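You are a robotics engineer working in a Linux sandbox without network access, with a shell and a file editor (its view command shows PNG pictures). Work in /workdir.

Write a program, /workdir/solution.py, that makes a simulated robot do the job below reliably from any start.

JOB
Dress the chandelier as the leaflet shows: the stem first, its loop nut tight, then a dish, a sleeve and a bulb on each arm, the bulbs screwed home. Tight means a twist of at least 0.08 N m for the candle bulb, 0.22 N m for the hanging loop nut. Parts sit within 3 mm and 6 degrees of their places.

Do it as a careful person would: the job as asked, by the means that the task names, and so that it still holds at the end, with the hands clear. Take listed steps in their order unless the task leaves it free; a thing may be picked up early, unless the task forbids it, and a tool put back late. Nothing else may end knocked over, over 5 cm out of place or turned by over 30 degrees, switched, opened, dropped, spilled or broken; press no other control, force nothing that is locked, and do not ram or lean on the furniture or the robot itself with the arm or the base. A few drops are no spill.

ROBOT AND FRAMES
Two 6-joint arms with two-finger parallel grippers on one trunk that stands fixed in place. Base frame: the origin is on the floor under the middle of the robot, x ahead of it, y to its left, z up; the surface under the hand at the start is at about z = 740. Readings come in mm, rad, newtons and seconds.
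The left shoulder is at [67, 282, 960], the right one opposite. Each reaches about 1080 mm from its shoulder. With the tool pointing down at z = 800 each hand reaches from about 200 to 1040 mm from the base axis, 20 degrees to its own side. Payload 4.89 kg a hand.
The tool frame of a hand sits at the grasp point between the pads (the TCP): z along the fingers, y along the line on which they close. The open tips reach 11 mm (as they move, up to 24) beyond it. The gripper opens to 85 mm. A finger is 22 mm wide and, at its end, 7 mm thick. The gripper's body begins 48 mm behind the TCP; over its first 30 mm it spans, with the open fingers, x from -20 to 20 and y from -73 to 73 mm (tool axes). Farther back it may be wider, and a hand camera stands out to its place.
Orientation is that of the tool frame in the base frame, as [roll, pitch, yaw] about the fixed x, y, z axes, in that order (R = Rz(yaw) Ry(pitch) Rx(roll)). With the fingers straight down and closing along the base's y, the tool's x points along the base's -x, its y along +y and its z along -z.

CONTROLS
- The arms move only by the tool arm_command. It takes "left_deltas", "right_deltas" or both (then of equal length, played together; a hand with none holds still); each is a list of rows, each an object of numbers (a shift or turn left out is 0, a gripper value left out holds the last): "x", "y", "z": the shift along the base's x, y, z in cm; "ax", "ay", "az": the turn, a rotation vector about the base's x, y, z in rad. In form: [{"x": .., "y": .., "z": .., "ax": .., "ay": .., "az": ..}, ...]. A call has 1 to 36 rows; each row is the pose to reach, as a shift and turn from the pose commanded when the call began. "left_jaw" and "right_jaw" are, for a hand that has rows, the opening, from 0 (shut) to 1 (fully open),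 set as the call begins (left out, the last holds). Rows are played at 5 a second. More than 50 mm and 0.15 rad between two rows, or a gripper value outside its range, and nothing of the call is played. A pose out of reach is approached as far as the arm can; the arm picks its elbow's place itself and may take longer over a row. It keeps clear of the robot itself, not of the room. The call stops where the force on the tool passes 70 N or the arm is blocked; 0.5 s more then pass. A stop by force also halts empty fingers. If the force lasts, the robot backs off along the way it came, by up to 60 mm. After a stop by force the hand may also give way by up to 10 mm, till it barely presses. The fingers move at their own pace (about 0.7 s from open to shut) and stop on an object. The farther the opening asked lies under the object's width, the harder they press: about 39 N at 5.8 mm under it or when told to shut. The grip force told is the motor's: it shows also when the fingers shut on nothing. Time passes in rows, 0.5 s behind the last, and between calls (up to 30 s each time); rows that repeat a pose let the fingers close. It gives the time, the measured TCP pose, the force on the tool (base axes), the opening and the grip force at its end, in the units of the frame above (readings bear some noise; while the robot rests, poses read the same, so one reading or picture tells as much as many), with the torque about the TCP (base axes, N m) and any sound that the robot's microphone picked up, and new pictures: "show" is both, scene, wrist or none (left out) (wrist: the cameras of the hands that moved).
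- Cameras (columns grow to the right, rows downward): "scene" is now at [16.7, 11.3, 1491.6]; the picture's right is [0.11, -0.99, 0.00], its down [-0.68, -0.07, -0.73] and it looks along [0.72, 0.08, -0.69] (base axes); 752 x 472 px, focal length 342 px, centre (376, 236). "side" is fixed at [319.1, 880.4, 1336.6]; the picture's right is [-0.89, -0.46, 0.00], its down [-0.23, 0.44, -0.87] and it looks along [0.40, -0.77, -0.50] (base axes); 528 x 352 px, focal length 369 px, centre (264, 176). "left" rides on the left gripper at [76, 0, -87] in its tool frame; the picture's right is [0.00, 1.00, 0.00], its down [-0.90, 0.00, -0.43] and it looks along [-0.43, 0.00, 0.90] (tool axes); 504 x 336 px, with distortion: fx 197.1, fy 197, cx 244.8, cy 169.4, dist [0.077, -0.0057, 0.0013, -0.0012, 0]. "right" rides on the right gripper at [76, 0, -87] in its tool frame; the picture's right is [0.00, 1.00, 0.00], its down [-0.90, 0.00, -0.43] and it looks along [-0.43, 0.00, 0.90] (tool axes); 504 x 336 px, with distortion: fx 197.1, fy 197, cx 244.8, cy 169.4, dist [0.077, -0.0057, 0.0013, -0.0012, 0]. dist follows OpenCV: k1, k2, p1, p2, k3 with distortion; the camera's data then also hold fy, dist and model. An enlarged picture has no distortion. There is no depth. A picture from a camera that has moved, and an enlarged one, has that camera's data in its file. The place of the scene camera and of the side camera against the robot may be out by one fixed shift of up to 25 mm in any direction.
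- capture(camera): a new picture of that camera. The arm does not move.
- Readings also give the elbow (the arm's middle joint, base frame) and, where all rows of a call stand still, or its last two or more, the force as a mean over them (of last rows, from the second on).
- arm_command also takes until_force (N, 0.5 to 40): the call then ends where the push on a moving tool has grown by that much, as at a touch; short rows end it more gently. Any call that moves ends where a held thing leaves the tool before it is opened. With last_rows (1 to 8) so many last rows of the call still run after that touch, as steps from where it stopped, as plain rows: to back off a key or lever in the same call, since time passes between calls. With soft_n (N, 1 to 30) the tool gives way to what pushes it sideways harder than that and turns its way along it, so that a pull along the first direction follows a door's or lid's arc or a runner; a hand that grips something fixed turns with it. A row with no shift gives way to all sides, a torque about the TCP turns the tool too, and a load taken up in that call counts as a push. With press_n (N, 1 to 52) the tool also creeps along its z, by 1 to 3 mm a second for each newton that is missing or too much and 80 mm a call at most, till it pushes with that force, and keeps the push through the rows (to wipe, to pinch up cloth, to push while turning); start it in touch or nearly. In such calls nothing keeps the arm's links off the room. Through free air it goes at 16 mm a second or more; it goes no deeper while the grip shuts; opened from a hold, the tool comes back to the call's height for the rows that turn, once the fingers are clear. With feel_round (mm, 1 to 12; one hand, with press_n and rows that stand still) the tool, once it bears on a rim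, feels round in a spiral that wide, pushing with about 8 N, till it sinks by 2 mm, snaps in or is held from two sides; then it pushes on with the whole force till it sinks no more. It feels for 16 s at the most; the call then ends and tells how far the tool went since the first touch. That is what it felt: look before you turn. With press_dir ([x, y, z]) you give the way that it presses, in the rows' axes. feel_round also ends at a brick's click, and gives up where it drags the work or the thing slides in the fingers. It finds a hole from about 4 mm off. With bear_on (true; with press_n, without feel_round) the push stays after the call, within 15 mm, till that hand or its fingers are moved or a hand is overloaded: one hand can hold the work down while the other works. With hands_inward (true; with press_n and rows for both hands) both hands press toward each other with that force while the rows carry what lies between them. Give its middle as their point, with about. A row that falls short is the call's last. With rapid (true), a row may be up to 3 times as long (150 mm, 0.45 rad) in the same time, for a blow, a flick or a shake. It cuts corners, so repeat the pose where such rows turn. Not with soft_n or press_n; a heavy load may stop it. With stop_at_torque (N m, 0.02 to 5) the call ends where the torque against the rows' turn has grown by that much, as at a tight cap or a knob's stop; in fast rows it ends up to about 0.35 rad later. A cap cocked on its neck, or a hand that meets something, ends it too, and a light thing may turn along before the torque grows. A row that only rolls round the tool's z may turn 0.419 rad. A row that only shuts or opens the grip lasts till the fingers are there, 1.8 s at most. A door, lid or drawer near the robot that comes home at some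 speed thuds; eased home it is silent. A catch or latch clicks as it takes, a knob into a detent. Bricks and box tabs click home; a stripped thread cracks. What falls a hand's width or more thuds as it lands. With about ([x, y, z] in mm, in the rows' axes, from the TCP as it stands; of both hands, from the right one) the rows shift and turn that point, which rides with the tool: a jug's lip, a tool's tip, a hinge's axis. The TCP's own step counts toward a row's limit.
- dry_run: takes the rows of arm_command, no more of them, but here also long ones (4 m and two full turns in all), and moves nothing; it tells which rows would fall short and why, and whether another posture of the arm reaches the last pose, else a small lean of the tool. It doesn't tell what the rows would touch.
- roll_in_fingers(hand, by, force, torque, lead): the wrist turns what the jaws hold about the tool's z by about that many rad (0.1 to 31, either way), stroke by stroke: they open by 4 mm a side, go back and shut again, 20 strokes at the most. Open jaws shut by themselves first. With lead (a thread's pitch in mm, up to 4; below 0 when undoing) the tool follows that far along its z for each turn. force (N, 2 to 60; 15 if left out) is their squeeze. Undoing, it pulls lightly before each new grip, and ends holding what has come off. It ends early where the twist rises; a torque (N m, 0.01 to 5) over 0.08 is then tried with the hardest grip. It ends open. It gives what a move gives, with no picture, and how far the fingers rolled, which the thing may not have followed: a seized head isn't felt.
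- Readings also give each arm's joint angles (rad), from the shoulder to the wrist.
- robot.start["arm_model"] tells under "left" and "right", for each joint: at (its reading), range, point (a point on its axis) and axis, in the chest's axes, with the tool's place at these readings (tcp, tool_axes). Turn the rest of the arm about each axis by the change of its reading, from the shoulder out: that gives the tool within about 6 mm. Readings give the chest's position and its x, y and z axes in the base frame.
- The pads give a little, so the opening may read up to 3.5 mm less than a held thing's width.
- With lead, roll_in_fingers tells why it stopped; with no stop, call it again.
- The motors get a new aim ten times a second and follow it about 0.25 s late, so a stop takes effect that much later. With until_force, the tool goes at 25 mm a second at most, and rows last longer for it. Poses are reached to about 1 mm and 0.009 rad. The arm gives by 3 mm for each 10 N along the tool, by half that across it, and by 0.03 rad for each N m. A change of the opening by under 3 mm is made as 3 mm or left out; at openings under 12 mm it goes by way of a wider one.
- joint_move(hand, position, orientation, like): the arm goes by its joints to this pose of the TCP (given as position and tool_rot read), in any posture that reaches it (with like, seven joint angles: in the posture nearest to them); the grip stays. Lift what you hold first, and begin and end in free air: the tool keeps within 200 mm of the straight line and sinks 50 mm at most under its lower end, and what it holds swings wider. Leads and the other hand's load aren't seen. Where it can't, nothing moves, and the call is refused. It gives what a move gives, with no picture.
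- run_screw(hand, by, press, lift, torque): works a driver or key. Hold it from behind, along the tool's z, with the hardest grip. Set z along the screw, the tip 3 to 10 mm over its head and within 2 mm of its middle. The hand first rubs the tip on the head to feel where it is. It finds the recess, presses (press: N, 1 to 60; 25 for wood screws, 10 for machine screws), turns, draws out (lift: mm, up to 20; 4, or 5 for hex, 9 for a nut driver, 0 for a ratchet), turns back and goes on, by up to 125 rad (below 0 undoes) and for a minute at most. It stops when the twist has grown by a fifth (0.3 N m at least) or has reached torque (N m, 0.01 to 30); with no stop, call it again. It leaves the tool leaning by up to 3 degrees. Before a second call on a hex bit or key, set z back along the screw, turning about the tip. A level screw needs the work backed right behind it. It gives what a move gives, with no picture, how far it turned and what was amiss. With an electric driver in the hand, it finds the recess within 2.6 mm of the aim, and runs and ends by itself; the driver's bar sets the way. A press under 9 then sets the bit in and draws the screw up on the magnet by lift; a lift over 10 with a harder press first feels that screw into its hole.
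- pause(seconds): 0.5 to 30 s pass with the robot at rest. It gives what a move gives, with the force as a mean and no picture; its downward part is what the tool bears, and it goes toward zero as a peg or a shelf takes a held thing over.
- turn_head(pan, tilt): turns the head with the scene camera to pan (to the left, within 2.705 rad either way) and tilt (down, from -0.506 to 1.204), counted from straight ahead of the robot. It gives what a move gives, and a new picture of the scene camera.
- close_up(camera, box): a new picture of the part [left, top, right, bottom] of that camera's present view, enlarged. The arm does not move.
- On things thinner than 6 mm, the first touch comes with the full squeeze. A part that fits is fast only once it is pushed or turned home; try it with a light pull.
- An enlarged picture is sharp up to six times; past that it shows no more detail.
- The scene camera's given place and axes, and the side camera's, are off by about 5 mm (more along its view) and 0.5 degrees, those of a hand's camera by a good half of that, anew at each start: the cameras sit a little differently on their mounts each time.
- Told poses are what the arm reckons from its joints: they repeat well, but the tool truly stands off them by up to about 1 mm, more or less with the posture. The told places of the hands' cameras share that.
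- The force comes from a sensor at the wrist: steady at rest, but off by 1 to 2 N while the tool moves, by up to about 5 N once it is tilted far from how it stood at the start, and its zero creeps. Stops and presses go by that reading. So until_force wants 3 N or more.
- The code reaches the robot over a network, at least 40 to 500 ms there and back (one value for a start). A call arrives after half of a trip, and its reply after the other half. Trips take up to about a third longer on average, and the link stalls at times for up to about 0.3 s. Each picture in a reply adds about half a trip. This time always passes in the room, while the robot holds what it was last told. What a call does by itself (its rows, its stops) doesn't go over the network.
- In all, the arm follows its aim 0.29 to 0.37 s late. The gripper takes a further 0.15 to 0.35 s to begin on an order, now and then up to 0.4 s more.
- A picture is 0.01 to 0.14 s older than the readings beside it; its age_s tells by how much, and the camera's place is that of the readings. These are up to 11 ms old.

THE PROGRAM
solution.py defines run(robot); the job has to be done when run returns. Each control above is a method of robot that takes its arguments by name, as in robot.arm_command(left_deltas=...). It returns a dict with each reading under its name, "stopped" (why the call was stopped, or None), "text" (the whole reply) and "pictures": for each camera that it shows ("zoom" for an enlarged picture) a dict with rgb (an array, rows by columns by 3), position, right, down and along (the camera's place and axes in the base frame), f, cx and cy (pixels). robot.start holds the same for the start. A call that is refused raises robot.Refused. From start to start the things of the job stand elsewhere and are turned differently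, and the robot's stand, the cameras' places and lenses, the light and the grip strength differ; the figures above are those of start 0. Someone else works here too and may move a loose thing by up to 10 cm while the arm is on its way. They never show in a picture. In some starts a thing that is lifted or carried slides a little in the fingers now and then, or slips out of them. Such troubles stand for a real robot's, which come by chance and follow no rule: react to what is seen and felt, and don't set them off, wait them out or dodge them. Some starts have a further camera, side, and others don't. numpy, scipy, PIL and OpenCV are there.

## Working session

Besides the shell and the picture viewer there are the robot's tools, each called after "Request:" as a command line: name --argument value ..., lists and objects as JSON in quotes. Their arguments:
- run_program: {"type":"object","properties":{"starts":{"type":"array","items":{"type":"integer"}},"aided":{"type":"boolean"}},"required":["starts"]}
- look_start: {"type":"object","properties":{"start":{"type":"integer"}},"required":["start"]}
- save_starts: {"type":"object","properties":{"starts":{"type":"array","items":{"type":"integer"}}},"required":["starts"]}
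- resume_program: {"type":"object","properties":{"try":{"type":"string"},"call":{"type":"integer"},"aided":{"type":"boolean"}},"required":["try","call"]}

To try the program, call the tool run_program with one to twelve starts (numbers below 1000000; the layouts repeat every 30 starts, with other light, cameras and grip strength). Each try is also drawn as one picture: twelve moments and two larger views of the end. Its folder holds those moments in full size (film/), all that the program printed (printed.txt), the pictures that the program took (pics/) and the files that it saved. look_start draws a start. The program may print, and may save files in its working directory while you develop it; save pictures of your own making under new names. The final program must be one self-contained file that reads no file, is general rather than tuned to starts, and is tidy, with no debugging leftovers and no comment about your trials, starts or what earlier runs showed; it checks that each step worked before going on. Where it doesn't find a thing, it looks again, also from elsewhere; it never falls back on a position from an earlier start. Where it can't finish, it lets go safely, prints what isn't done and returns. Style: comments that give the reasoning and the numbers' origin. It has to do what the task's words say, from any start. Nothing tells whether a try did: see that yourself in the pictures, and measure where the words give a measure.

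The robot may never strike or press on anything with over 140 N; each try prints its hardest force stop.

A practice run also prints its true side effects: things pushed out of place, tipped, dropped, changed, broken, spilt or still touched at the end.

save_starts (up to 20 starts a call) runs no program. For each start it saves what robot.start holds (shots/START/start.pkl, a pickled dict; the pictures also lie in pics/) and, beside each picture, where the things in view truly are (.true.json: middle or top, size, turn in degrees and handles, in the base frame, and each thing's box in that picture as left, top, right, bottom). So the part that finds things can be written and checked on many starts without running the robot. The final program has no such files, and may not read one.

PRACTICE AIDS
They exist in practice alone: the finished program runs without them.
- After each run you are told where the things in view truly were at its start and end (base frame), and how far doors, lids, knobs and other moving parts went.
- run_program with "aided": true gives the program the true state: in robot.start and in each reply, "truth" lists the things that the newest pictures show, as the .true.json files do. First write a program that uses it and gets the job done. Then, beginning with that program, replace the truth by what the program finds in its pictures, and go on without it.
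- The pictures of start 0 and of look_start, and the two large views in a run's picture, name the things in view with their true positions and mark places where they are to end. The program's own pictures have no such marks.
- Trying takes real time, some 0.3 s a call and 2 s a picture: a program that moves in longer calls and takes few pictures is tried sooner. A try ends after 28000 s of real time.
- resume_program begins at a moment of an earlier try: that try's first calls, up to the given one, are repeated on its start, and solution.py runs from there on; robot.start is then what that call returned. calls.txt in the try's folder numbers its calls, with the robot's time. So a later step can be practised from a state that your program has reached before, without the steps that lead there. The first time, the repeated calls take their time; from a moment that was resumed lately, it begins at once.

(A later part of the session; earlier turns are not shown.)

```bash
cd /workdir && ls && wc -l src/* && cat build.sh && cat src/a_model.py
```

```text
__pycache__
build.sh
core0.py
e1.py
ed.py
exp.py
geo.py
kin.py
lab.py
mock.py
mont.py
pics
resume.sh
runs
s1.py
sheet.py
shots
show8.py
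solution.py
src
src_v1
start0
t1.py
t2.py
t3.py
t4.py
t5.py
t6.py
t7.py
t8.py
truth.py
v
  445 src/a_model.py
  215 src/b_vision.py
  133 src/c_bench.py
  313 src/d_job.py
   38 src/dev0.py
   53 src/dev1.py
   19 src/dev2.py
   26 src/dev3.py
   13 src/dev4.py
   45 src/devlog.py
 1300 total
#!/bin/sh
cd /workdir/src; cat a_model.py b_vision.py c_bench.py $(ls d_*.py 2>/dev/null) devlog.py "$@" > ../solution.py; python3 -m py_compile ../solution.py
import itertools
from dataclasses import dataclass, field, replace

import cv2
import numpy as np
from scipy import ndimage, optimize
from scipy.spatial.transform import Rotation

UP = np.array([0.0, 0.0, 1.0])
TABLE = 740.0  # the bench top, as the task gives it

# ---------------------------------------------------------------------------
# The things. Lengths are mm, measured in enlarged side views; angles are degrees.
# ---------------------------------------------------------------------------

# Everything is a turned shape: half its section as (radius, height over its foot), anticlockwise.
SECTIONS = {
    'collar': [(5.5, 0), (21.7, 0), (21.7, 9), (17, 13), (11, 15), (5.5, 15)],
    'vase': [(5.5, 0), (14, 0), (22, 7), (26.3, 18), (26.1, 25), (21, 35), (13, 44), (12.5, 50), (14.9, 55), (5.5, 55)],
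    'bead': [(5.5, 0), (11, 0), (18, 6), (20.7, 14), (20.7, 21), (18, 29), (11, 35), (5.5, 35)],
    'crown': [(5.5, 0), (16, 0), (26.5, 5.5), (27.1, 15), (5.5, 15)],
    'nut': [(0, 0), (13.8, 0), (13.8, 17), (8, 25), (0, 25)],
    'dish': [(11, 0), (26, 0), (28.1, 3), (28.1, 16), (25.3, 16), (25.3, 4), (11, 3)],
    'sleeve': [(0, 0), (14, 0), (14, 60), (11, 60), (11, 2), (0, 2)],  # dark inside, so as good as closed
    'bulb': [(0, 0), (3.5, 0), (6.5, 4), (6.5, 16.5), (9, 16.5), (13.2, 26), (16, 35), (17, 50), (16.5, 60),
             (13, 75), (7, 88), (0, 94)],
    'socket': [(0, 0), (10.1, 0), (10.1, 65.7), (7.4, 65.7), (7.4, 47.5), (0, 47.5)],
    'rod': [(0, 0), (5, 0), (5, 130.5), (4, 130.5), (4, 133), (0, 133)],
    'tip': [(0, 0), (5, 0), (5, 10.5), (4, 10.5), (4, 13), (0, 13)],  # the rod's thread, which no part covers
    'ball': [(0, 0), (20, 3), (31, 12), (35, 22), (31, 32), (20, 41), (0, 44)],
    'loop': [(12.6, -3.3), (16.4, 0), (12.6, 3.3), (9.2, 0)],
}
SECTIONS = {kind: np.array(points, float) for kind, points in SECTIONS.items()}
RADIUS = {kind: section[:, 0].max() for kind, section in SECTIONS.items()}
HEIGHT = {kind: section[:, 1].max() for kind, section in SECTIONS.items()}
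LOOP_HEIGHT = 35.0  # the middle of the ring on the nut
COLOUR = {'collar': 'brass', 'vase': 'blue', 'bead': 'white', 'crown': 'brass', 'nut': 'brass', 'dish': 'blue',
          'sleeve': 'cream', 'bulb': 'white', 'socket': 'black', 'ball': 'brass'}
COLOURED_FROM = {'bulb': 24}  # a bulb's cap is metal
# Where the pads take each part: at its widest; a sleeve near its top, so that they stay over the dish.
GRIP_HEIGHT = {'collar': 6, 'vase': 22, 'bead': 17.5, 'crown': 10, 'nut': 9, 'dish': 10, 'sleeve': 52, 'bulb': 52}
# The frame, over the bench: five sockets on a circle round the rod.
ARM_RADIUS, SOCKET_FOOT, ROD_FOOT, BALL_FOOT = 125.0, 78.6, 80.0, 36.0
SOCKET_TOP = SOCKET_FOOT + HEIGHT['socket']
# Sleeves and bulbs wait in racks; their feet are this far over the bench.
RACK_FOOT, RACK_TOP = {'sleeve': 8.0, 'bulb': 3.5}, {'sleeve': 8.0, 'bulb': 25.0}
# Parts that can topple, and the slopes at which their shapes let them lie; two of them have like ends.
SLOPES = {'vase': (0, -20), 'bead': (0,), 'nut': (0, -18), 'sleeve': (0,), 'bulb': (0, 12)}
LIKE_ENDS = ('bead', 'sleeve')


def heading(angle):
    a = np.radians(angle)
    return np.stack([np.cos(a), np.sin(a), 0 * a], -1)


def unit(v):
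    return v / np.linalg.norm(v, axis=-1, keepdims=True)


@dataclass(eq=False)
class Thing:
    kind: str
    foot: np.ndarray  # the middle of its underside
    axis: np.ndarray = field(default_factory=UP.copy)
    loop: float = 0.0  # heading of the plane of the nut's ring
    score: float = 0.0

    def at(self, height):
        return self.foot + height * self.axis

    @property
    def middle(self):
        return self.at(HEIGHT[self.kind] / 2)

    @property
    def upright(self):
        return self.axis[2] > 0.9

    @property
    def lowest(self):
        return min(piece.foot[2] + (SECTIONS[piece.kind] @ [-np.hypot(*piece.axis[:2]), piece.axis[2]]).min()
                   for piece in self.pieces())

    def turned(self, turn, pivot):
        return replace(self, foot=pivot + turn.apply(self.foot - pivot), axis=turn.apply(self.axis),
                       loop=self.loop + turn.as_rotvec(degrees=True)[2])

    def pieces(self):
        if self.kind != 'nut':
            return [self]
        return [self, Thing('loop', self.at(LOOP_HEIGHT), unit(np.cross(self.axis, heading(self.loop))))]

    def balls(self):
        """Spheres (x, y, z, radius) that fill the thing, for when it is carried."""
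        radius, height = RADIUS[self.kind], HEIGHT[self.kind] + 25 * (self.kind == 'nut')
        if height > 2 * radius - 10:
            return np.array([[*self.at(h), radius] for h in np.linspace(radius - 3, height - radius + 3, 4)])
        rim = (radius - 6) * heading(np.arange(0, 360, 30.0))
        return np.c_[self.at(height / 2) + rim, np.full(len(rim), height / 2)]

    def posts(self):
        """Upright cylinders (x, y, radius, bottom, top) that enclose the thing."""
        x, y, z = self.foot
        if not self.upright:
            return [(*b[:2], b[3], b[2] - b[3], b[2] + b[3]) for b in self.balls()]
        slabs = {'bulb': [(17, 68), (14, 82), (9, 94)], 'vase': [(27, 35), (21, 44), (14.5, 55)],
                 'nut': [(16, 51)]}.get(self.kind, [(RADIUS[self.kind], HEIGHT[self.kind])])
        return [(x, y, radius, z, z + top) for radius, top in slabs]


def resting(kind, place, fallen):
    """The ways in which a part may stand at a place and, once one has fallen, those in which it may lie there."""
    things = [Thing(kind, np.r_[place[:2], TABLE + RACK_FOOT.get(kind, 0)], loop=loop)
              for loop in np.arange(0, 180 if kind == 'nut' else 1, 30.0)]
    if fallen and kind in SLOPES:
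        if kind == 'sleeve':
            things.append(Thing(kind, np.r_[place[:2], TABLE]))
        angles = np.arange(0, 180 if kind in LIKE_ENDS else 360, 20.0)
        for floor, slope, angle in itertools.product({0, RACK_TOP.get(kind, 0)}, SLOPES[kind], angles):
            axis = unit(heading(angle) + np.tan(np.radians(slope)) * UP)
            thing = Thing(kind, np.r_[place[:2], 0] - HEIGHT[kind] / 2 * axis, axis, angle + 90)
            things.append(replace(thing, foot=thing.foot + (TABLE + floor - thing.lowest) * UP))
    return things


def slab(points, margin, top):
    """Cylinders along the rim of a board that reaches by the margin beyond these points."""
    middle, size, angle = cv2.minAreaRect(np.array([point[:2] for point in points], 'f4'))
    corners = cv2.boxPoints((middle, tuple(np.array(size) + 2 * (margin - 10)), angle))
    rim = [np.linspace(a, b, int(np.linalg.norm(b - a) / 15) + 1, endpoint=False)
           for a, b in zip(corners, np.roll(corners, 1, 0))]
    return [(x, y, 11, TABLE, top) for x, y in np.concatenate(rim)]


@dataclass
class Frame:
    base: np.ndarray  # where the rod's axis meets the bench
    yaw: float

    def rod(self):
        return Thing('rod', self.base + ROD_FOOT * UP)

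    def socket(self, arm):
        return Thing('socket', self.base + ARM_RADIUS * heading(self.yaw + 72.0 * arm) + SOCKET_FOOT * UP)

    def posts(self):
        """The frame without its rod and sockets: the ball on its stand, and each arm's tube and cup."""
        x, y, z = self.base
        posts = [(x, y, 35, z, z + ROD_FOOT)]
        tube = [(45, 6, 43, 60), (60, 7, 45, 62), (75, 8, 35, 58), (90, 8, 20, 45), (105, 8, 18, 32),
                (117, 7, 22, 45), (125, 6, 30, 64), (125, 11, 62, 70), (125, 17, 69, SOCKET_FOOT)]
        for arm in range(5):
            for out, radius, bottom, top in tube:
                posts.append((*(self.base + out * heading(self.yaw + 72.0 * arm))[:2], radius, z + bottom, z + top))
        return posts

    def surroundings(self):
        """The bench (set low, since the fingers work just over it), the frame's 120 mm plate and the leaflet's slope."""
        x, y, z = self.base
        corners = self.base + 50 * np.sqrt(2) * heading(self.yaw + np.arange(45, 360, 90.0))
        posts = [(x, y, 2000, z - 50, z - 12), *slab(corners, 10, z + 12)]
        # The leaflet may stand close behind the far arm, and leans back by 25 degrees or more.
        return posts + [(x + ARM_RADIUS + 25 + 0.47 * h + 1500, y, 1500, z + h, z + h + 30) for h in range(0, 330, 30)]


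# ---------------------------------------------------------------------------
# The hand. A pose is (x, y, z, azimuth, tilt): the jaws close along a level line, the camera is on
# the side that the azimuth names, and the fingers lean that way by the tilt.
# ---------------------------------------------------------------------------

CAMERA = np.array([76.0, 0.0, -87.0])  # in the tool's frame
CAMERA_AXES = np.array([[0, 1, 0], [-0.9, 0, -0.43], [-0.43, 0, 0.9]])
PAD_HALF_WIDTH, PAD_LENGTH, FULL_OPENING = 11.0, 37.5, 85.0


def tool_axes(pose):
    pose = np.asarray(pose, float)
    h, t = heading(pose[..., 3]), np.radians(pose[..., 4:5])
    x, z = h * np.cos(t) + UP * np.sin(t), h * np.sin(t) - UP * np.cos(t)
    return np.stack([x, np.cross(z, x), z], -1)


def shifted(pose, up=0.0, ahead=0.0):
    return np.r_[pose[:3] + up * UP + ahead * heading(pose[3]), pose[3:]]


def fingertip(opening):
    """How far the tips reach beyond the TCP: the fingers swing forward as they close."""
    return float(np.interp(opening, [0, 30, 44, 56, 70, 85], [24, 23.5, 22.5, 20.5, 17, 11]))


def hand_balls(opening):
    """Spheres (x, y, z, radius) in the tool's frame that fill the gripper, from enlarged pictures of it."""
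    tip, half = fingertip(opening), opening / 2
    side = [(x, half + 4, tip - back, 4) for x in (-7, 0, 7) for back in (4.5, 12, 20, 28, 35)]
    side += [(0, half + 7, tip - back, 7) for back in (18, 30)]
    for s in np.linspace(0, 1, 4):
        side += [(x, half + 6 + s * (7 - half), tip - 44 - s * (36 + tip), 8) for x in (-12, 12)]
        side += [(x, half + 23 + s * (37 - half), tip - 48 - s * (30 + tip), 8) for x in (-7, 7)]
    side += [(-10, 12, -58, 10), (10, 12, -58, 10), (0, 24, -78, 20), (-42, 10, -92, 17), (-42, 10, -108, 17)]
    middle = [(81, 0, -98, 19), (52, 0, -110, 10)] + [(0, 0, -back, 39) for back in range(125, 243, 29)]
    middle += [(*(30 * heading(a))[:2], -106, 9) for a in range(0, 360, 45)]
    return np.array(side + [(x, -y, z, r) for x, y, z, r in side] + middle, float)


def grip_pose(thing, azimuth, tilt):
    """The pose in which the middle of the pads lies on the part, with their corners just off what it rests on."""
    sin, cos = abs(np.sin(np.radians(tilt))), np.cos(np.radians(tilt))
    tip, point = fingertip(2 * RADIUS[thing.kind]), thing.at(GRIP_HEIGHT[thing.kind])
    depth = max(0, thing.lowest + tip * cos + PAD_HALF_WIDTH * sin + 1 - point[2])
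    nearest = (depth * sin - PAD_HALF_WIDTH) / cos
    farthest = min((depth * sin + PAD_HALF_WIDTH) / cos, (tip - depth * cos) / max(sin, 1e-6))
    return shifted(np.r_[point, azimuth, tilt], depth, -np.sign(tilt) * (nearest + farthest) / 2)


def azimuth_of(axes):
    return np.degrees(np.arctan2(axes[0, 1], -axes[1, 1]))


def load_of(thing, position, axes):
    """A held thing in the tool's frame."""
    return Thing(thing.kind, (thing.foot - position) @ axes, thing.axis @ axes, thing.loop - azimuth_of(axes))


def carrying(load, foot, azimuths):
    """For each azimuth, the pose in which the held thing stands upright with its foot there."""
    poses = np.zeros((np.size(azimuths), 5))
    poses[:, 3], poses[:, 4] = azimuths, np.degrees(np.arctan2(load.axis[0], -load.axis[2]))
    poses[:, :3] = foot - tool_axes(poses) @ load.foot
    return poses


def carried(load, position, axes):
    return Thing(load.kind, position + axes @ load.foot, axes @ load.axis, load.loop + azimuth_of(axes))


def gaps(balls, posts):
    """The least distance from each set of spheres (sets, n, 4) to any upright cylinder."""
    low, high = balls[..., :3].min((0, 1)) - 110, balls[..., :3].max((0, 1)) + 110
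    posts = posts[(posts[:, :2] + posts[:, 2:3] > low[:2]).all(1) & (posts[:, :2] - posts[:, 2:3] < high[:2]).all(1)]
    if not len(posts):
        return np.full(len(balls), 60.0)
    x, y, z, radius = (balls[..., i, None].astype('f4') for i in range(4))
    px, py, pr, bottom, top = posts.T.astype('f4')
    out, over = np.sqrt((x - px) ** 2 + (y - py) ** 2) - pr, np.maximum(bottom - z, z - top)
    distance = np.sqrt(np.maximum(out, 0) ** 2 + np.maximum(over, 0) ** 2) + np.minimum(np.maximum(out, over), 0)
    return (distance - radius).min((1, 2))


def between(way, step=15.0, turn=8.0):
    """Poses along straight lines through the given ones."""
    poses = [way[0]]
    for a, b in zip(way, way[1:]):
        count = int(max(np.linalg.norm((b - a)[:3]) / step, np.abs(b - a)[3:].max() / turn)) + 1
        poses += list(np.linspace(a, b, count + 1)[1:])
    return np.array(poses)


class Trouble(Exception):
    """A step did not work; the caller looks again and tries anew."""


class Hand:
    MAX_ROWS = 36

    def __init__(self, robot, name):
        self.robot, self.name = robot, name
        self.side = 1 if name == 'left' else -1
        self.reading = robot.start
        self.load = None  # what it holds, in the tool's frame
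        self.mount = np.zeros(6)  # how its camera sits off the told place
        self.aim = self.position, self.axes  # rows count from the pose last commanded, which no reading tells
        self.azimuths = -self.side * np.arange(-30, 356, 5.0)  # from ahead, by way of inward, once round
        model = robot.start['arm_model'][name]
        chest = np.array(robot.start['chest axes']).T
        point = np.array(model['point']) @ chest.T + robot.start['chest position']
        axis = np.array(model['axis']) @ chest.T
        tcp = chest @ model['tcp'] + robot.start['chest position']
        self.shoulder = point[0]
        self.arm_length = sum(np.linalg.norm(np.cross(point[j] - point[i], axis[1])) for i, j in ((1, 3), (3, 4)))
        self.wrist_aside = (point[6] - point[0]) @ axis[1]
        self.wrist_step = (point[6] - point[4]) @ axis[5] * np.sign((point[6] - point[4]) @ axis[5])
        self.tool_length = abs((tcp - point[5]) @ axis[6])

    # -- readings

    def read(self, what):
        return np.array(self.reading[f'{self.name}_{what}'], float)

    @property
    def position(self):
        return self.read('position')

    @property
    def axes(self):
        return Rotation.from_euler('xyz', self.read('tool_rot')).as_matrix()

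    @property
    def opening(self):
        return float(self.read('gripper_width'))

    @property
    def pose(self):
        """The aim. Its azimuth is counted on from the arm's own heading, so as never to pass the last joint's end."""
        position, axes = self.aim
        azimuth = azimuth_of(axes)
        pose = np.r_[position, azimuth, np.degrees(np.arctan2(axes[:, 2] @ heading(azimuth), -axes[2, 2]))]
        plane = self.wrist(pose)[0]
        pose[3] = plane - self.side * ((self.side * (plane - azimuth)) % 360)
        return pose

    def held(self):
        return carried(self.load, self.position, self.axes)

    def has_load(self):
        """The pads give, so the opening reads up to 3.5 mm under the part's width; some parts have corners."""
        return -5 < self.opening - 2 * RADIUS[self.load.kind] < 4.5

    def holds(self, thing):
        self.load = load_of(thing, self.position, self.axes)

    def look(self, point, zoom):
        """An enlarged picture round the point."""
        picture = self.robot.close_up(camera=self.name, box=self.box(point, zoom))['pictures']['zoom']
        return View(picture, self.position, self.axes, self.opening, self.mount)

    def box(self, point, zoom):
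        lens = self.robot.start['pictures'][self.name]
        right, down, along = CAMERA_AXES @ ((point - self.position) @ self.axes - CAMERA)
        whole = np.array(lens['rgb'].shape[1::-1])
        size = whole / zoom
        corner = [lens['cx'], lens['cy']] + lens['f'] * np.array([right, down]) / along - size / 2
        corner = np.clip(corner, 0, whole - size)
        return [int(edge) for edge in (*corner, *(corner + size))]

    # -- what the arm can do

    def wrist(self, poses):
        """Heading of the arm's plane, that plane's normal, the wrist's middle and the axis of the fifth joint."""
        along = tool_axes(poses)[..., 2]
        middle = poses[..., :3] - self.tool_length * along
        x, y = middle[..., 0] - self.shoulder[0], middle[..., 1] - self.shoulder[1]
        plane = np.degrees(np.arctan2(y, x) - np.arcsin(self.wrist_aside / np.hypot(x, y)))
        normal = heading(plane + 90)
        return plane, normal, middle, unit(np.cross(along, normal))

    def reaches(self, poses, spare=6.0):
        """Whether the elbow stays bent and the last joint stays off its ends (they are 5 degrees off the plane)."""
        plane, normal, middle, fifth = self.wrist(poses)
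        span = np.linalg.norm(np.cross(middle - self.wrist_step * fifth - self.shoulder, normal), axis=-1)
        turned = self.side * (plane - poses[..., 3])
        roll = np.degrees(np.arccos(np.clip((tool_axes(poses)[..., 0] * fifth).sum(-1), -1, 1)))
        return (span < self.arm_length - spare) & (turned > 0) & (turned < 360) & (roll > 8 + min(spare, 6))

    def clearance(self, poses, posts, opening, load=None):
        """For each pose, the least gap between these cylinders and the hand, the wrist and a carried thing."""
        balls = hand_balls(opening)
        if load:
            filling = Thing(load.kind, np.zeros(3)).balls()
            upright = Rotation.align_vectors([load.axis], [UP])[0]
            balls = np.r_[balls, np.c_[load.foot + upright.apply(filling[:, :3]), filling[:, 3]]]
        centres = poses[:, None, :3] + np.einsum('pij,bj->pbi', tool_axes(poses), balls[:, :3])
        _, normal, middle, fifth = self.wrist(poses)
        # The wrist's housings are about 84 mm thick and hang low behind a leaning hand.
        wrist = np.stack([middle - out * fifth + aside * self.side * normal for out, aside in
                          ((-20, 0), (50, 0), (122, 0), (100, 45), (100, 90), (100, 130))], 1)
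        radii = np.r_[balls[:, 3], np.full(wrist.shape[1], 43.0)]
        centres = np.concatenate([centres, wrist], 1)
        return gaps(np.dstack([centres, np.tile(radii, (len(poses), 1))]), posts)

    # -- moving

    def play(self, poses, opening=None, **options):
        """Run through the poses, one a row. Returns why the robot stopped, or None."""
        if opening is not None:
            options[f'{self.name}_jaw'] = float(np.clip(opening / FULL_OPENING, 0, 1))
        for first in range(0, len(poses), self.MAX_ROWS):
            part = np.array(poses[first:first + self.MAX_ROWS])
            turns = Rotation.from_matrix(tool_axes(part) @ self.aim[1].T).as_rotvec()
            steps = np.c_[(part[:, :3] - self.aim[0]) / 10, turns]
            options[f'{self.name}_deltas'] = [dict(zip(('x', 'y', 'z', 'ax', 'ay', 'az'), row)) for row in steps.tolist()]
            self.reading = self.robot.arm_command(**options)
            if self.reading['stopped'] or 'press_n' in options:
                self.aim = self.position, self.axes
            else:
                # The arm rests up to a millimetre off its aim; only an offset that lasts is one of the aim itself.
                position, axes = part[-1, :3], tool_axes(part[-1])
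                share = 0.25 * (np.linalg.norm(self.position - position) < 3)
                turn = Rotation.from_matrix(self.axes @ axes.T).as_rotvec()
                self.aim = position + share * (self.position - position), Rotation.from_rotvec(share * turn).as_matrix() @ axes
            if self.reading['stopped']:
                break
        return self.reading['stopped']

    def move(self, *way, step=40.0, turn=7.5, wait=0, settle=1, **options):
        """Straight lines through the poses, begun and ended with half steps so that the corners stay sharp."""
        here = self.pose
        poses = [here] * wait
        for goal in way:
            change = goal - here
            angle = np.hypot(*change[3:])
            length = max(np.linalg.norm(change[:3]) / step, angle / turn)
            if length > 1:
                weights = np.r_[0.5, np.ones(int(np.ceil(length - 1))), 0.5]
                poses += [here + share * change for share in np.cumsum(weights) / weights.sum()]
            elif length > 0.01:
                poses.append(goal)
            here = goal
        return self.play(poses + [here] * max(settle, not poses), **options)

    def route(self, goal, posts, opening, margin=20.0):
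        """The shortest clear way up, across (perhaps by a detour) and down."""
        start = self.pose
        ends = self.clearance(np.array([start, goal]), posts, opening, self.load)
        options = []
        for rise, aside, back in itertools.product(range(0, 241, 30), (0, -70, 70, -140, 140), (0, 50)):
            height = max(start[2], goal[2]) + rise
            first, last = shifted(start, height - start[2]), shifted(goal, height - goal[2])
            for pose, end in ((first, start), (last, goal)):
                if pose[2] > end[2] + 1:  # at full stretch the hand can rise only if it also draws in
                    pose[:2] -= back * unit(pose[:2] - self.shoulder[:2])
            via = (first + last) / 2
            via[:2] += aside * unit(np.cross(UP, (last - first)[:3] + 1e-3))[:2]
            # Far out, a leaning hand cannot turn round; near the shoulder it can.
            near = [np.r_[600, self.side * (300 + aside), height, end[3], 10] for end in (start, goal)]
            for middle in ([via] * (aside != 0), near):
                way = [start, first, *middle, last, goal]
                options.append((sum(np.linalg.norm((b - a)[:3]) for a, b in zip(way, way[1:])) + back, way))
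        best = None
        for _, way in sorted(options, key=lambda option: option[0]):
            poses = between(way, 20.0, 12.0)
            if not self.reaches(poses[1:], spare=2.0).all():
                continue
            # The ends may be tight; the room asked for grows with the distance from them.
            wanted = np.minimum.reduce([np.full(len(poses), margin)] + [
                gap - 2 + 0.08 * np.linalg.norm(poses[:, :3] - end[:3], axis=1) for gap, end in zip(ends, (start, goal))])
            short = (wanted - self.clearance(poses, posts, opening, self.load)).max()
            if short <= 0:
                return way[1:]
            if best is None or short < best[0]:
                best = short, way[1:]
        if best is None or best[0] > 8:
            raise Trouble(f'no clear way for the {self.name} hand')
        return best[1]
```

```bash
cd /workdir && cat src/b_vision.py
```

```text
# ---------------------------------------------------------------------------
# Seeing. A thing is found by the colours on either side of its outline and measured by its edges.
# ---------------------------------------------------------------------------

def section_map(section, scale=5):
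    """The section as a bitmap, a little shrunk so that a ray may graze the surface."""
    bitmap = np.zeros((scale * 200, scale * 40), np.uint8)
    cv2.fillPoly(bitmap, [np.round(scale * (section + [0, 10])).astype(np.int32)], 1)
    return cv2.erode(bitmap, np.ones((3, 3), np.uint8)) > 0


SECTION_MAPS = {kind: section_map(section) for kind, section in SECTIONS.items()}


def inside(thing, points):
    found = False
    for piece in thing.pieces():
        relative = points - piece.foot
        height = relative @ piece.axis
        radius = np.sqrt(np.maximum((relative ** 2).sum(-1) - height ** 2, 0))
        rows, columns = np.clip(5 * height + 50.5, 0, 999), np.clip(5 * radius + 0.5, 0, 199)
        found = found | SECTION_MAPS[piece.kind][rows.astype(int), columns.astype(int)]
    return found


def outline(thing, eye, count=48):
    """Points on the visible edges, their normals across the line of sight, and the mm of silhouette that each stands for."""
    points, tangents, outward, lengths = [], [], [], []
    for piece in thing.pieces():
        section = SECTIONS[piece.kind]
        side = np.roll(section, -1, 0) - section
        normal = unit(np.c_[side[:, 1], -side[:, 0]])
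        eye_height = (eye - piece.foot) @ piece.axis
        toward = eye - piece.at(eye_height) + 1e-6
        eye_radius = np.linalg.norm(toward)
        axes = np.array([toward / eye_radius, np.cross(piece.axis, toward / eye_radius), piece.axis])

        def turned(flat, angle):
            return np.c_[flat[:, 0] * np.cos(angle), flat[:, 0] * np.sin(angle), flat[:, 1]] @ axes

        # A circle of the shape shows where one of its two faces turns away, or where they meet sharply.
        angles = (np.arange(count) + 0.5) * 2 * np.pi / count
        bias = (normal * ([0, eye_height] - section)).sum(1)
        facing = np.outer(normal[:, 0] * eye_radius, np.cos(angles)) + bias[:, None] > 0
        before, earlier = np.roll(facing, 1, 0), np.roll(normal, 1, 0)
        sharp = (normal * earlier).sum(1) < 0.3
        corner, step = np.nonzero(((facing != before) | (facing & sharp[:, None])) & (section[:, :1] > 0))
        points.append(piece.foot + turned(section[corner], angles[step]))
        tangents.append(np.cross(piece.axis, turned(section[corner], angles[step])))
        outward.append(turned((normal + earlier)[corner], angles[step]))
        lengths.append(section[corner, 0] * 2 * np.pi / count)
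        # A face shows along the two lines on which it turns away.
        for face in np.nonzero((np.abs(bias) < np.abs(normal[:, 0]) * eye_radius) & (section[:, 0] + side[:, 0] > 0))[0]:
            shares = np.arange(1.5, np.linalg.norm(side[face]), 3.0)[:, None] / np.linalg.norm(side[face])
            for angle in np.arccos(-bias[face] / (normal[face, 0] * eye_radius)) * np.array([-1, 1]):
                points.append(piece.foot + turned(section[face] + shares * side[face], angle))
                tangents.append(turned(side[face] + 0 * shares, angle))
                outward.append(turned(normal[face] + 0 * shares, angle))
                lengths.append(np.full(len(shares), 3.0))
    points, tangents, outward, lengths = map(np.concatenate, (points, tangents, outward, lengths))
    sight = unit(eye - points)
    normals = unit(np.cross(tangents, sight))
    normals *= np.where((normals * outward).sum(1) < 0, -1, 1)[:, None]
    along = np.arange(1.0, 1.2 * max(HEIGHT[thing.kind], 50), 1.0)[:, None, None]
    seen = ~inside(thing, points + along * sight).any(0)
    points, normals, sight = points[seen], normals[seen], sight[seen]
    free = ~inside(thing, points + normals + np.r_[-along[::2], along[::2]] * sight).any(0)
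    return points, normals, lengths[seen] * free


def ramp(value, low, high):
    return np.clip((value - low) / (high - low), 0, 1)


def grid(reach, step):
    ticks = step * np.arange(-round(reach / step), round(reach / step) + 1)
    return np.stack(np.meshgrid(ticks, ticks, [0.0]), -1)[:, :, 0]


class View:
    """One enlarged picture of a hand's camera (those have no distortion)."""

    def __init__(self, picture, tool_position, tool_axes, opening, mount):
        self.focal, self.centre = picture['f'], np.array([picture['cx'], picture['cy']]) - 0.5
        self.told = np.array(picture['position']), np.array([picture[way] for way in ('right', 'down', 'along')])
        self.tool_axes = tool_axes
        self.correct(mount)
        rgb = cv2.GaussianBlur(picture['rgb'].astype('f4'), (0, 0), 0.9)
        red, green, blue = cv2.split(rgb)
        self.tones = np.dstack([green, 2.5 * (green - blue), 2.5 * (red - green)])
        # Ratios of the channels do not change with shade, and against the bench's own they lose the colour cast.
        logs = np.log(np.dstack([green + 6, (green + 6) / (blue + 6), (red + 6) / (green + 6)]))
        wooden = (np.abs(logs[..., 1] - 0.32) < 0.17) & (logs[..., 2] > 0.06) & (green > 50)
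        light, yellow, warm = cv2.split(logs - np.median(logs[wooden | ~wooden.any()], 0))
        lit = ramp(light, -1.1, -0.7)
        self.colours = {
            'brass': ramp(yellow, 0.12, 0.3),
            'blue': ramp(yellow, -0.36, -0.46),
            'white': ramp(yellow + warm, -0.15, -0.28) * ramp(yellow, -0.48, -0.38) * lit,
            'cream': ramp(warm, 0.01, -0.09) * ramp(np.abs(yellow), 0.25, 0.18) * lit,
            'black': (1 - lit) * ramp(np.abs(yellow + 0.2), 0.45, 0.3)}
        self.colours['wood'] = 1 - np.maximum.reduce(list(self.colours.values()))
        self.clear = np.ones(green.shape, 'f4')
        balls = hand_balls(opening)
        self.hide(np.c_[tool_position + balls[:, :3] @ tool_axes.T, balls[:, 3] + 1][balls[:, 0] < 40])

    def correct(self, mount):
        """The camera sits off its told place by mount: a shift and a turn in the tool's axes."""
        self.eye = self.told[0] + self.tool_axes @ mount[:3]
        self.axes = Rotation.from_rotvec(self.tool_axes @ mount[3:]).apply(self.told[1])

    def depth(self, points):
        return np.maximum((points - self.eye) @ self.axes[2], 1.0)

    def project(self, points):
        return self.centre + self.focal * ((points - self.eye) @ self.axes[:2].T) / self.depth(points)[..., None]

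    def sample(self, image, points):
        """The image's values where these points (rows, columns, 3) are seen; 0 outside of it."""
        return cv2.remap(image, self.project(points).astype('f4'), None, cv2.INTER_LINEAR)

    def hide(self, balls):
        depth = self.depth(balls[:, :3])
        for (u, v), size in zip(self.project(balls[:, :3])[depth > 30], (self.focal * balls[:, 3] / depth)[depth > 30]):
            cv2.circle(self.clear, (round(u), round(v)), round(size), 0, -1)

    def match(self, thing, shifts=np.zeros((1, 3))):
        """For the thing moved by each shift: how well its colour ends at its outline (0 to 1), and the share in view."""
        points, normals, lengths = outline(thing, self.eye, 32)
        lengths *= (points - thing.foot) @ thing.axis >= COLOURED_FROM.get(thing.kind, -1)
        used = lengths > 0
        if not used.any():
            return np.zeros((2, len(shifts)))
        points, probe, weights = points[used] + shifts[:, None], 1.8 * normals[used], lengths[used] / lengths.sum()
        colour, seen = self.colours[COLOUR[thing.kind]], weights * self.sample(self.clear, points + probe)
        within, beyond = self.sample(colour, points - probe), self.sample(colour, points + probe)
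        ground = 0.7 + 0.3 * self.sample(self.colours['wood'], points + probe)
        good = (seen * ramp(within - beyond, 0.05, 0.6) * ground).sum(1)
        if thing.kind == 'bulb':  # from above only its hole tells a bead from a bulb
            good *= 0.5 + 0.5 * self.sample(colour, thing.at(np.arange(35, 85, 6)[:, None]) + shifts[:, None]).min(1)
        return good / np.maximum(seen.sum(1), 0.6), seen.sum(1)

    def edges(self, thing, reach):
        """For each point of the outline, how far outward the picture's nearest clear edge lies, and its weight."""
        points, normals, _ = outline(thing, self.eye)
        pixel = np.median(self.depth(points)) / self.focal
        offsets = np.arange(-round(2 * reach / pixel) - 4, round(2 * reach / pixel) + 5) * pixel / 2
        lines = points[:, None] + offsets[:, None] * normals[:, None]
        tones = self.sample(self.tones, lines)
        slope = np.linalg.norm(tones[:, 4:] - tones[:, :-4], axis=2) / (tones[..., 0].mean(1, keepdims=True) + 25)
        offsets = offsets[2:-2]
        peaks = slope * (slope == ndimage.maximum_filter1d(slope, 3, 1))
        peaks[:, [0, -1]] = 0
        best = np.clip((np.sqrt(peaks) / (1 + (offsets / reach) ** 2)).argmax(1), 1, len(offsets) - 2)
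        left, peak, right = (slope[np.arange(len(best)), best + i] for i in (-1, 0, 1))
        offset = offsets[best] + np.clip((right - left) / (2 * peak - left - right + 1e-6), -1, 1) * pixel / 4
        within = self.sample(np.ones_like(self.clear), lines[:, [0, -1]]).min(1) > 0.99
        return points, normals, offset, ramp(peak, 0.04, 0.2) * within * (peak >= np.maximum(left, right))

    def fit(self, thing, reach=3.0, lift=0.0, lean=0.0, between=None):
        """Move the thing onto its edges, by up to reach, though hardly along the line of jaws that it is between.

        It may also rise by about lift (mm), lean by about lean (degrees) and turn about the upright.
        """
        pixel = self.depth(thing.at(HEIGHT[thing.kind])) / self.focal
        # Rims that lie within one another would trap a plain descent, so the whole reach is tried first.
        fine = max(0.5, pixel)
        shifts = grid(reach, fine).reshape(-1, 3)
        if between is not None:
            shifts = shifts[np.abs(shifts @ between) < 2]
        points, normals, _ = outline(thing, self.eye, 32)
        within, beyond = (self.sample(self.tones, points + shifts[:, None] + way * fine * normals) for way in (-1, 1))
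        contrast = np.linalg.norm(within - beyond, axis=2) / (within[..., 0] + beyond[..., 0] + 50)
        thing = replace(thing, foot=thing.foot + shifts[np.sqrt(np.minimum(contrast, 0.3)).sum(1).argmax()])
        slack = np.array([50, 50, lift + 1e-3, *np.radians([lean + 1e-3, lean + 1e-3, 8])])
        moved = np.zeros(6)
        first = max(1.2 + lean / 5, 2 * pixel) if thing.upright else max(4.0, 3 * pixel)
        for reach in np.geomspace(first, max(0.7, 1.5 * pixel), 5):
            points, normals, offset, weight = self.edges(thing, reach)
            pivot = thing.at(GRIP_HEIGHT.get(thing.kind, 0))
            rows = np.c_[normals, np.cross(points - pivot, normals)]
            step = np.zeros(6)
            for _ in range(4):
                agree = weight / (1 + ((offset - rows @ step) / (0.4 * reach)) ** 2) ** 2
                step = np.linalg.solve(rows.T * agree @ rows + np.diag(slack ** -2.0),
                                       rows.T @ (agree * offset) - moved / slack ** 2)
            moved += step
            thing = thing.turned(Rotation.from_rotvec(step[3:]), pivot)
            thing.foot += step[:3]
        thing.score = float(np.mean(weight * (np.abs(offset - rows @ step) < 0.7 * reach)))
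        return thing

    def search(self, thing, reach, step):
        """The likely places for the thing within reach of where it is, at the same height, best first."""
        shifts = grid(reach, step)
        # Only where its colour fills a good part of its width is the outline worth trying.
        core = thing.at(HEIGHT[thing.kind] * 0.6)
        width = int(1.4 * RADIUS[thing.kind] * self.focal / (self.eye[2] - core[2])) + 1
        filled = self.sample(cv2.blur(self.colours[COLOUR[thing.kind]] * self.clear, (width, width)), core + shifts)
        likely = filled > (0.15 if thing.kind == 'sleeve' else 0.3)  # from above a sleeve is only a thin ring
        scores = np.zeros(likely.shape)
        cells = np.round(shifts[..., :2] / 30) @ [1000, 1]
        for cell in np.unique(cells[likely]):
            here = likely & (cells == cell)
            middle = shifts[here].mean(0)
            scores[here] = self.match(replace(thing, foot=thing.foot + middle), shifts[here] - middle)[0]
        peaks = (scores == ndimage.maximum_filter(scores, round(20 / step))) & (scores > 0.3)
        found = []
        for shift in shifts[peaks]:
            fitted = self.fit(replace(thing, foot=thing.foot + shift), step, lift=1.0)
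            fitted.score = self.match(fitted)[0][0] * (0.5 + 0.5 * fitted.score)
            found.append(fitted)
        return sorted(found, key=lambda thing: -thing.score)
```

```bash
cd /workdir && cat src/c_bench.py
```

```text
# ---------------------------------------------------------------------------
# What is known of the bench, and the looks that keep it up to date.
# ---------------------------------------------------------------------------

PARTS = {'collar': 1, 'vase': 1, 'bead': 1, 'crown': 1, 'nut': 1, 'dish': 5, 'sleeve': 5, 'bulb': 5}
# Where a hand (here the left one) looks from. At the first it is also out of the other's way.
LOOKOUTS = [(640, 400, 1060, -10, 30), (680, 170, 1080, -25, 30), (800, 420, 1040, -20, 40), (600, 300, 1000, -75, 35),
            (640, 520, 1060, -15, 40)]


class Bench:
    def __init__(self, robot):
        self.hands = [Hand(robot, 'left'), Hand(robot, 'right')]
        self.frame = None
        self.loose, self.fitted, self.racks = [], [], {}

    def posts(self, but=None, near=None, coloured=False):
        """Cylinders round all that is known, or only round what could be taken for a loose part."""
        if not self.frame:
            return np.zeros((0, 5))
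        things = [self.frame.rod(), *map(self.frame.socket, range(5)), *self.fitted] + ([] if coloured else self.loose)
        posts = self.frame.posts() + [post for thing in things if thing is not but for post in thing.posts()]
        if not coloured:
            posts += self.frame.surroundings()
            posts += [post for kind, seats in self.racks.items() for post in slab(seats, 25, TABLE + RACK_TOP[kind])]
        posts = np.array(posts)
        return posts if near is None else posts[np.linalg.norm(posts[:, :2] - near[:2], axis=1) > 3]

    def lookout(self, hand, number=0):
        return np.array(LOOKOUTS[number], float) * [1, hand.side, 1, hand.side, 1]

    def go(self, hand, goal, opening=None, **options):
        """Move through free air; the other hand first goes to wait on its own side."""
        other = self.hands[hand is self.hands[0]]
        if np.linalg.norm(other.pose - self.lookout(other)) > 10:
            other.move(*other.route(self.lookout(other), self.posts(), other.opening))
        way = hand.route(goal, self.posts(), max(hand.opening, opening or 0))
        stopped = hand.move(*way, opening=opening, **options)
        if not stopped and 4 < np.linalg.norm(hand.position - goal[:3]) < 40:
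            log('SHORT', goal, way, hand.reading['text'])
            stopped = hand.move(goal, step=15)
        if stopped or np.linalg.norm(hand.position - goal[:3]) > 4:
            log('SHORT', goal, way, hand.reading['text'])
            raise Trouble(f'the {hand.name} hand did not get to its place: {stopped}')

    def survey(self, hand, number):
        self.go(hand, self.lookout(hand, number), FULL_OPENING)
        return hand.look(shifted(hand.pose, TABLE - hand.pose[2], 150)[:3], 1.4)

    def find_frame(self):
        """Look from one place after another till the ball shows with sockets round it."""
        views = []
        for number, hand in itertools.product(range(len(LOOKOUTS)), self.hands):
            views.append(self.survey(hand, number))
            if len(views) < 3:
                continue
            best = 1.5, None  # three sockets' worth
            for view in views[-3:]:
                for ball in view.search(Thing('ball', np.r_[view.eye[:2], TABLE + BALL_FOOT]), 500, 4.0)[:3]:
                    for yaw in np.arange(-36, 36, 1.5):
                        frame = Frame(np.r_[ball.foot[:2], TABLE], yaw)
                        score = sum(view.match(frame.socket(arm))[0][0] for arm in range(5))
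                        best = max(best, (score, frame), key=lambda option: option[0])
            if best[1]:
                self.frame = best[1]
                return views
        raise Trouble('the chandelier frame was not found')

    def calibrate(self, views):
        """Sockets seen from several sides give the frame's place and how each camera sits on its hand."""
        def misses(values):
            frame, mounts = Frame(np.r_[values[:2], TABLE], values[2]), values[3:].reshape(2, 6)
            # A camera sits a few mm and a third of a degree off; a sighting is good to about half a millimetre.
            errors = list((mounts / [4, 4, 6, 0.005, 0.005, 0.005]).ravel())
            for index, view, arm, pixel in sightings:
                view.correct(mounts[index])
                top = frame.socket(arm).at(HEIGHT['socket'])
                errors += list((view.project(top) - pixel) * view.depth(top) / view.focal / 0.5)
            return errors

        values = np.r_[self.frame.base[:2], self.frame.yaw, np.zeros(12)]
        for reach in (10, 2):
            sightings = []
            for (index, view), arm in itertools.product(views, range(5)):
                socket = view.fit(self.frame.socket(arm), reach)
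                if socket.score > 0.5 and view.match(socket)[1][0] > 0.7:
                    sightings.append((index, view, arm, view.project(socket.at(HEIGHT['socket']))))
            if min(sum(sighting[0] == index for sighting in sightings) for index in (0, 1)) < 6:
                raise Trouble('too few sockets were seen to measure the frame')
            result = optimize.least_squares(misses, values, x_scale='jac', loss='soft_l1')
            values = result.x
            self.frame = Frame(np.r_[values[:2], TABLE], values[2])
        for hand, mount in zip(self.hands, values[3:].reshape(2, 6)):
            hand.mount = mount
        log('calib', self.frame.base, self.frame.yaw, [hand.mount * [1, 1, 1, 57, 57, 57] for hand in self.hands], len(sightings), 'rms', np.std(result.fun[12:]) * .5)

    def circle_frame(self):
        views = []
        for (index, hand), azimuth in itertools.product(enumerate(self.hands), (36, 68, 100)):
            self.go(hand, shifted(np.r_[self.frame.rod().at(HEIGHT['rod']), -hand.side * azimuth, 35], 55, -70), FULL_OPENING)
            views.append((index, hand.look(self.frame.rod().foot, 1.33)))
        return views

    def note(self, view, middle, reach):
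        """Bring the list of loose parts up to date with what this view shows within reach of a point."""
        view.hide(np.array([(x, y, z, radius + 2) for x, y, radius, bottom, top in self.posts(coloured=True)
                            for z in np.linspace(bottom, top, int((top - bottom) / 8) + 1)]))
        found = []
        for kind, count in PARTS.items():
            if count > sum(thing.kind == kind for thing in self.fitted):
                foot = np.r_[middle[:2], TABLE + RACK_FOOT.get(kind, 0)]
                for loop in np.arange(0, 180 if kind == 'nut' else 1, 30.0):
                    found += view.search(Thing(kind, foot, loop=loop), reach, 3.0)
        found = [view.turn_loop(thing) if thing.kind == 'nut' else thing for thing in found if thing.score > 0.4]
        for thing in self.loose:
            if np.abs(thing.foot - middle)[:2].max() < reach - 10:
                score, seen = np.ravel(view.match(thing))
                # What this view shows well is judged by it alone.
                thing.score *= 0.0 if seen > 0.85 and score < 0.15 else 0.6 if seen > 0.85 else 1.0
        known, self.loose = self.loose + found, []
        for thing in sorted(known, key=lambda thing: -thing.score):
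            room = PARTS[thing.kind] - sum(other.kind == thing.kind for other in self.loose + self.fitted)
            apart = all(np.linalg.norm((thing.foot - other.foot)[:2]) > 0.8 * (RADIUS[thing.kind] + RADIUS[other.kind])
                        for other in self.loose)
            if thing.score > 0 and room and apart:
                self.loose.append(thing)
        for kind in RACK_FOOT:
            seats = [thing.foot for thing in self.loose if thing.kind == kind]
            if len(seats) >= max(3, len(self.racks.get(kind, ()))):
                self.racks[kind] = seats
        return found
```

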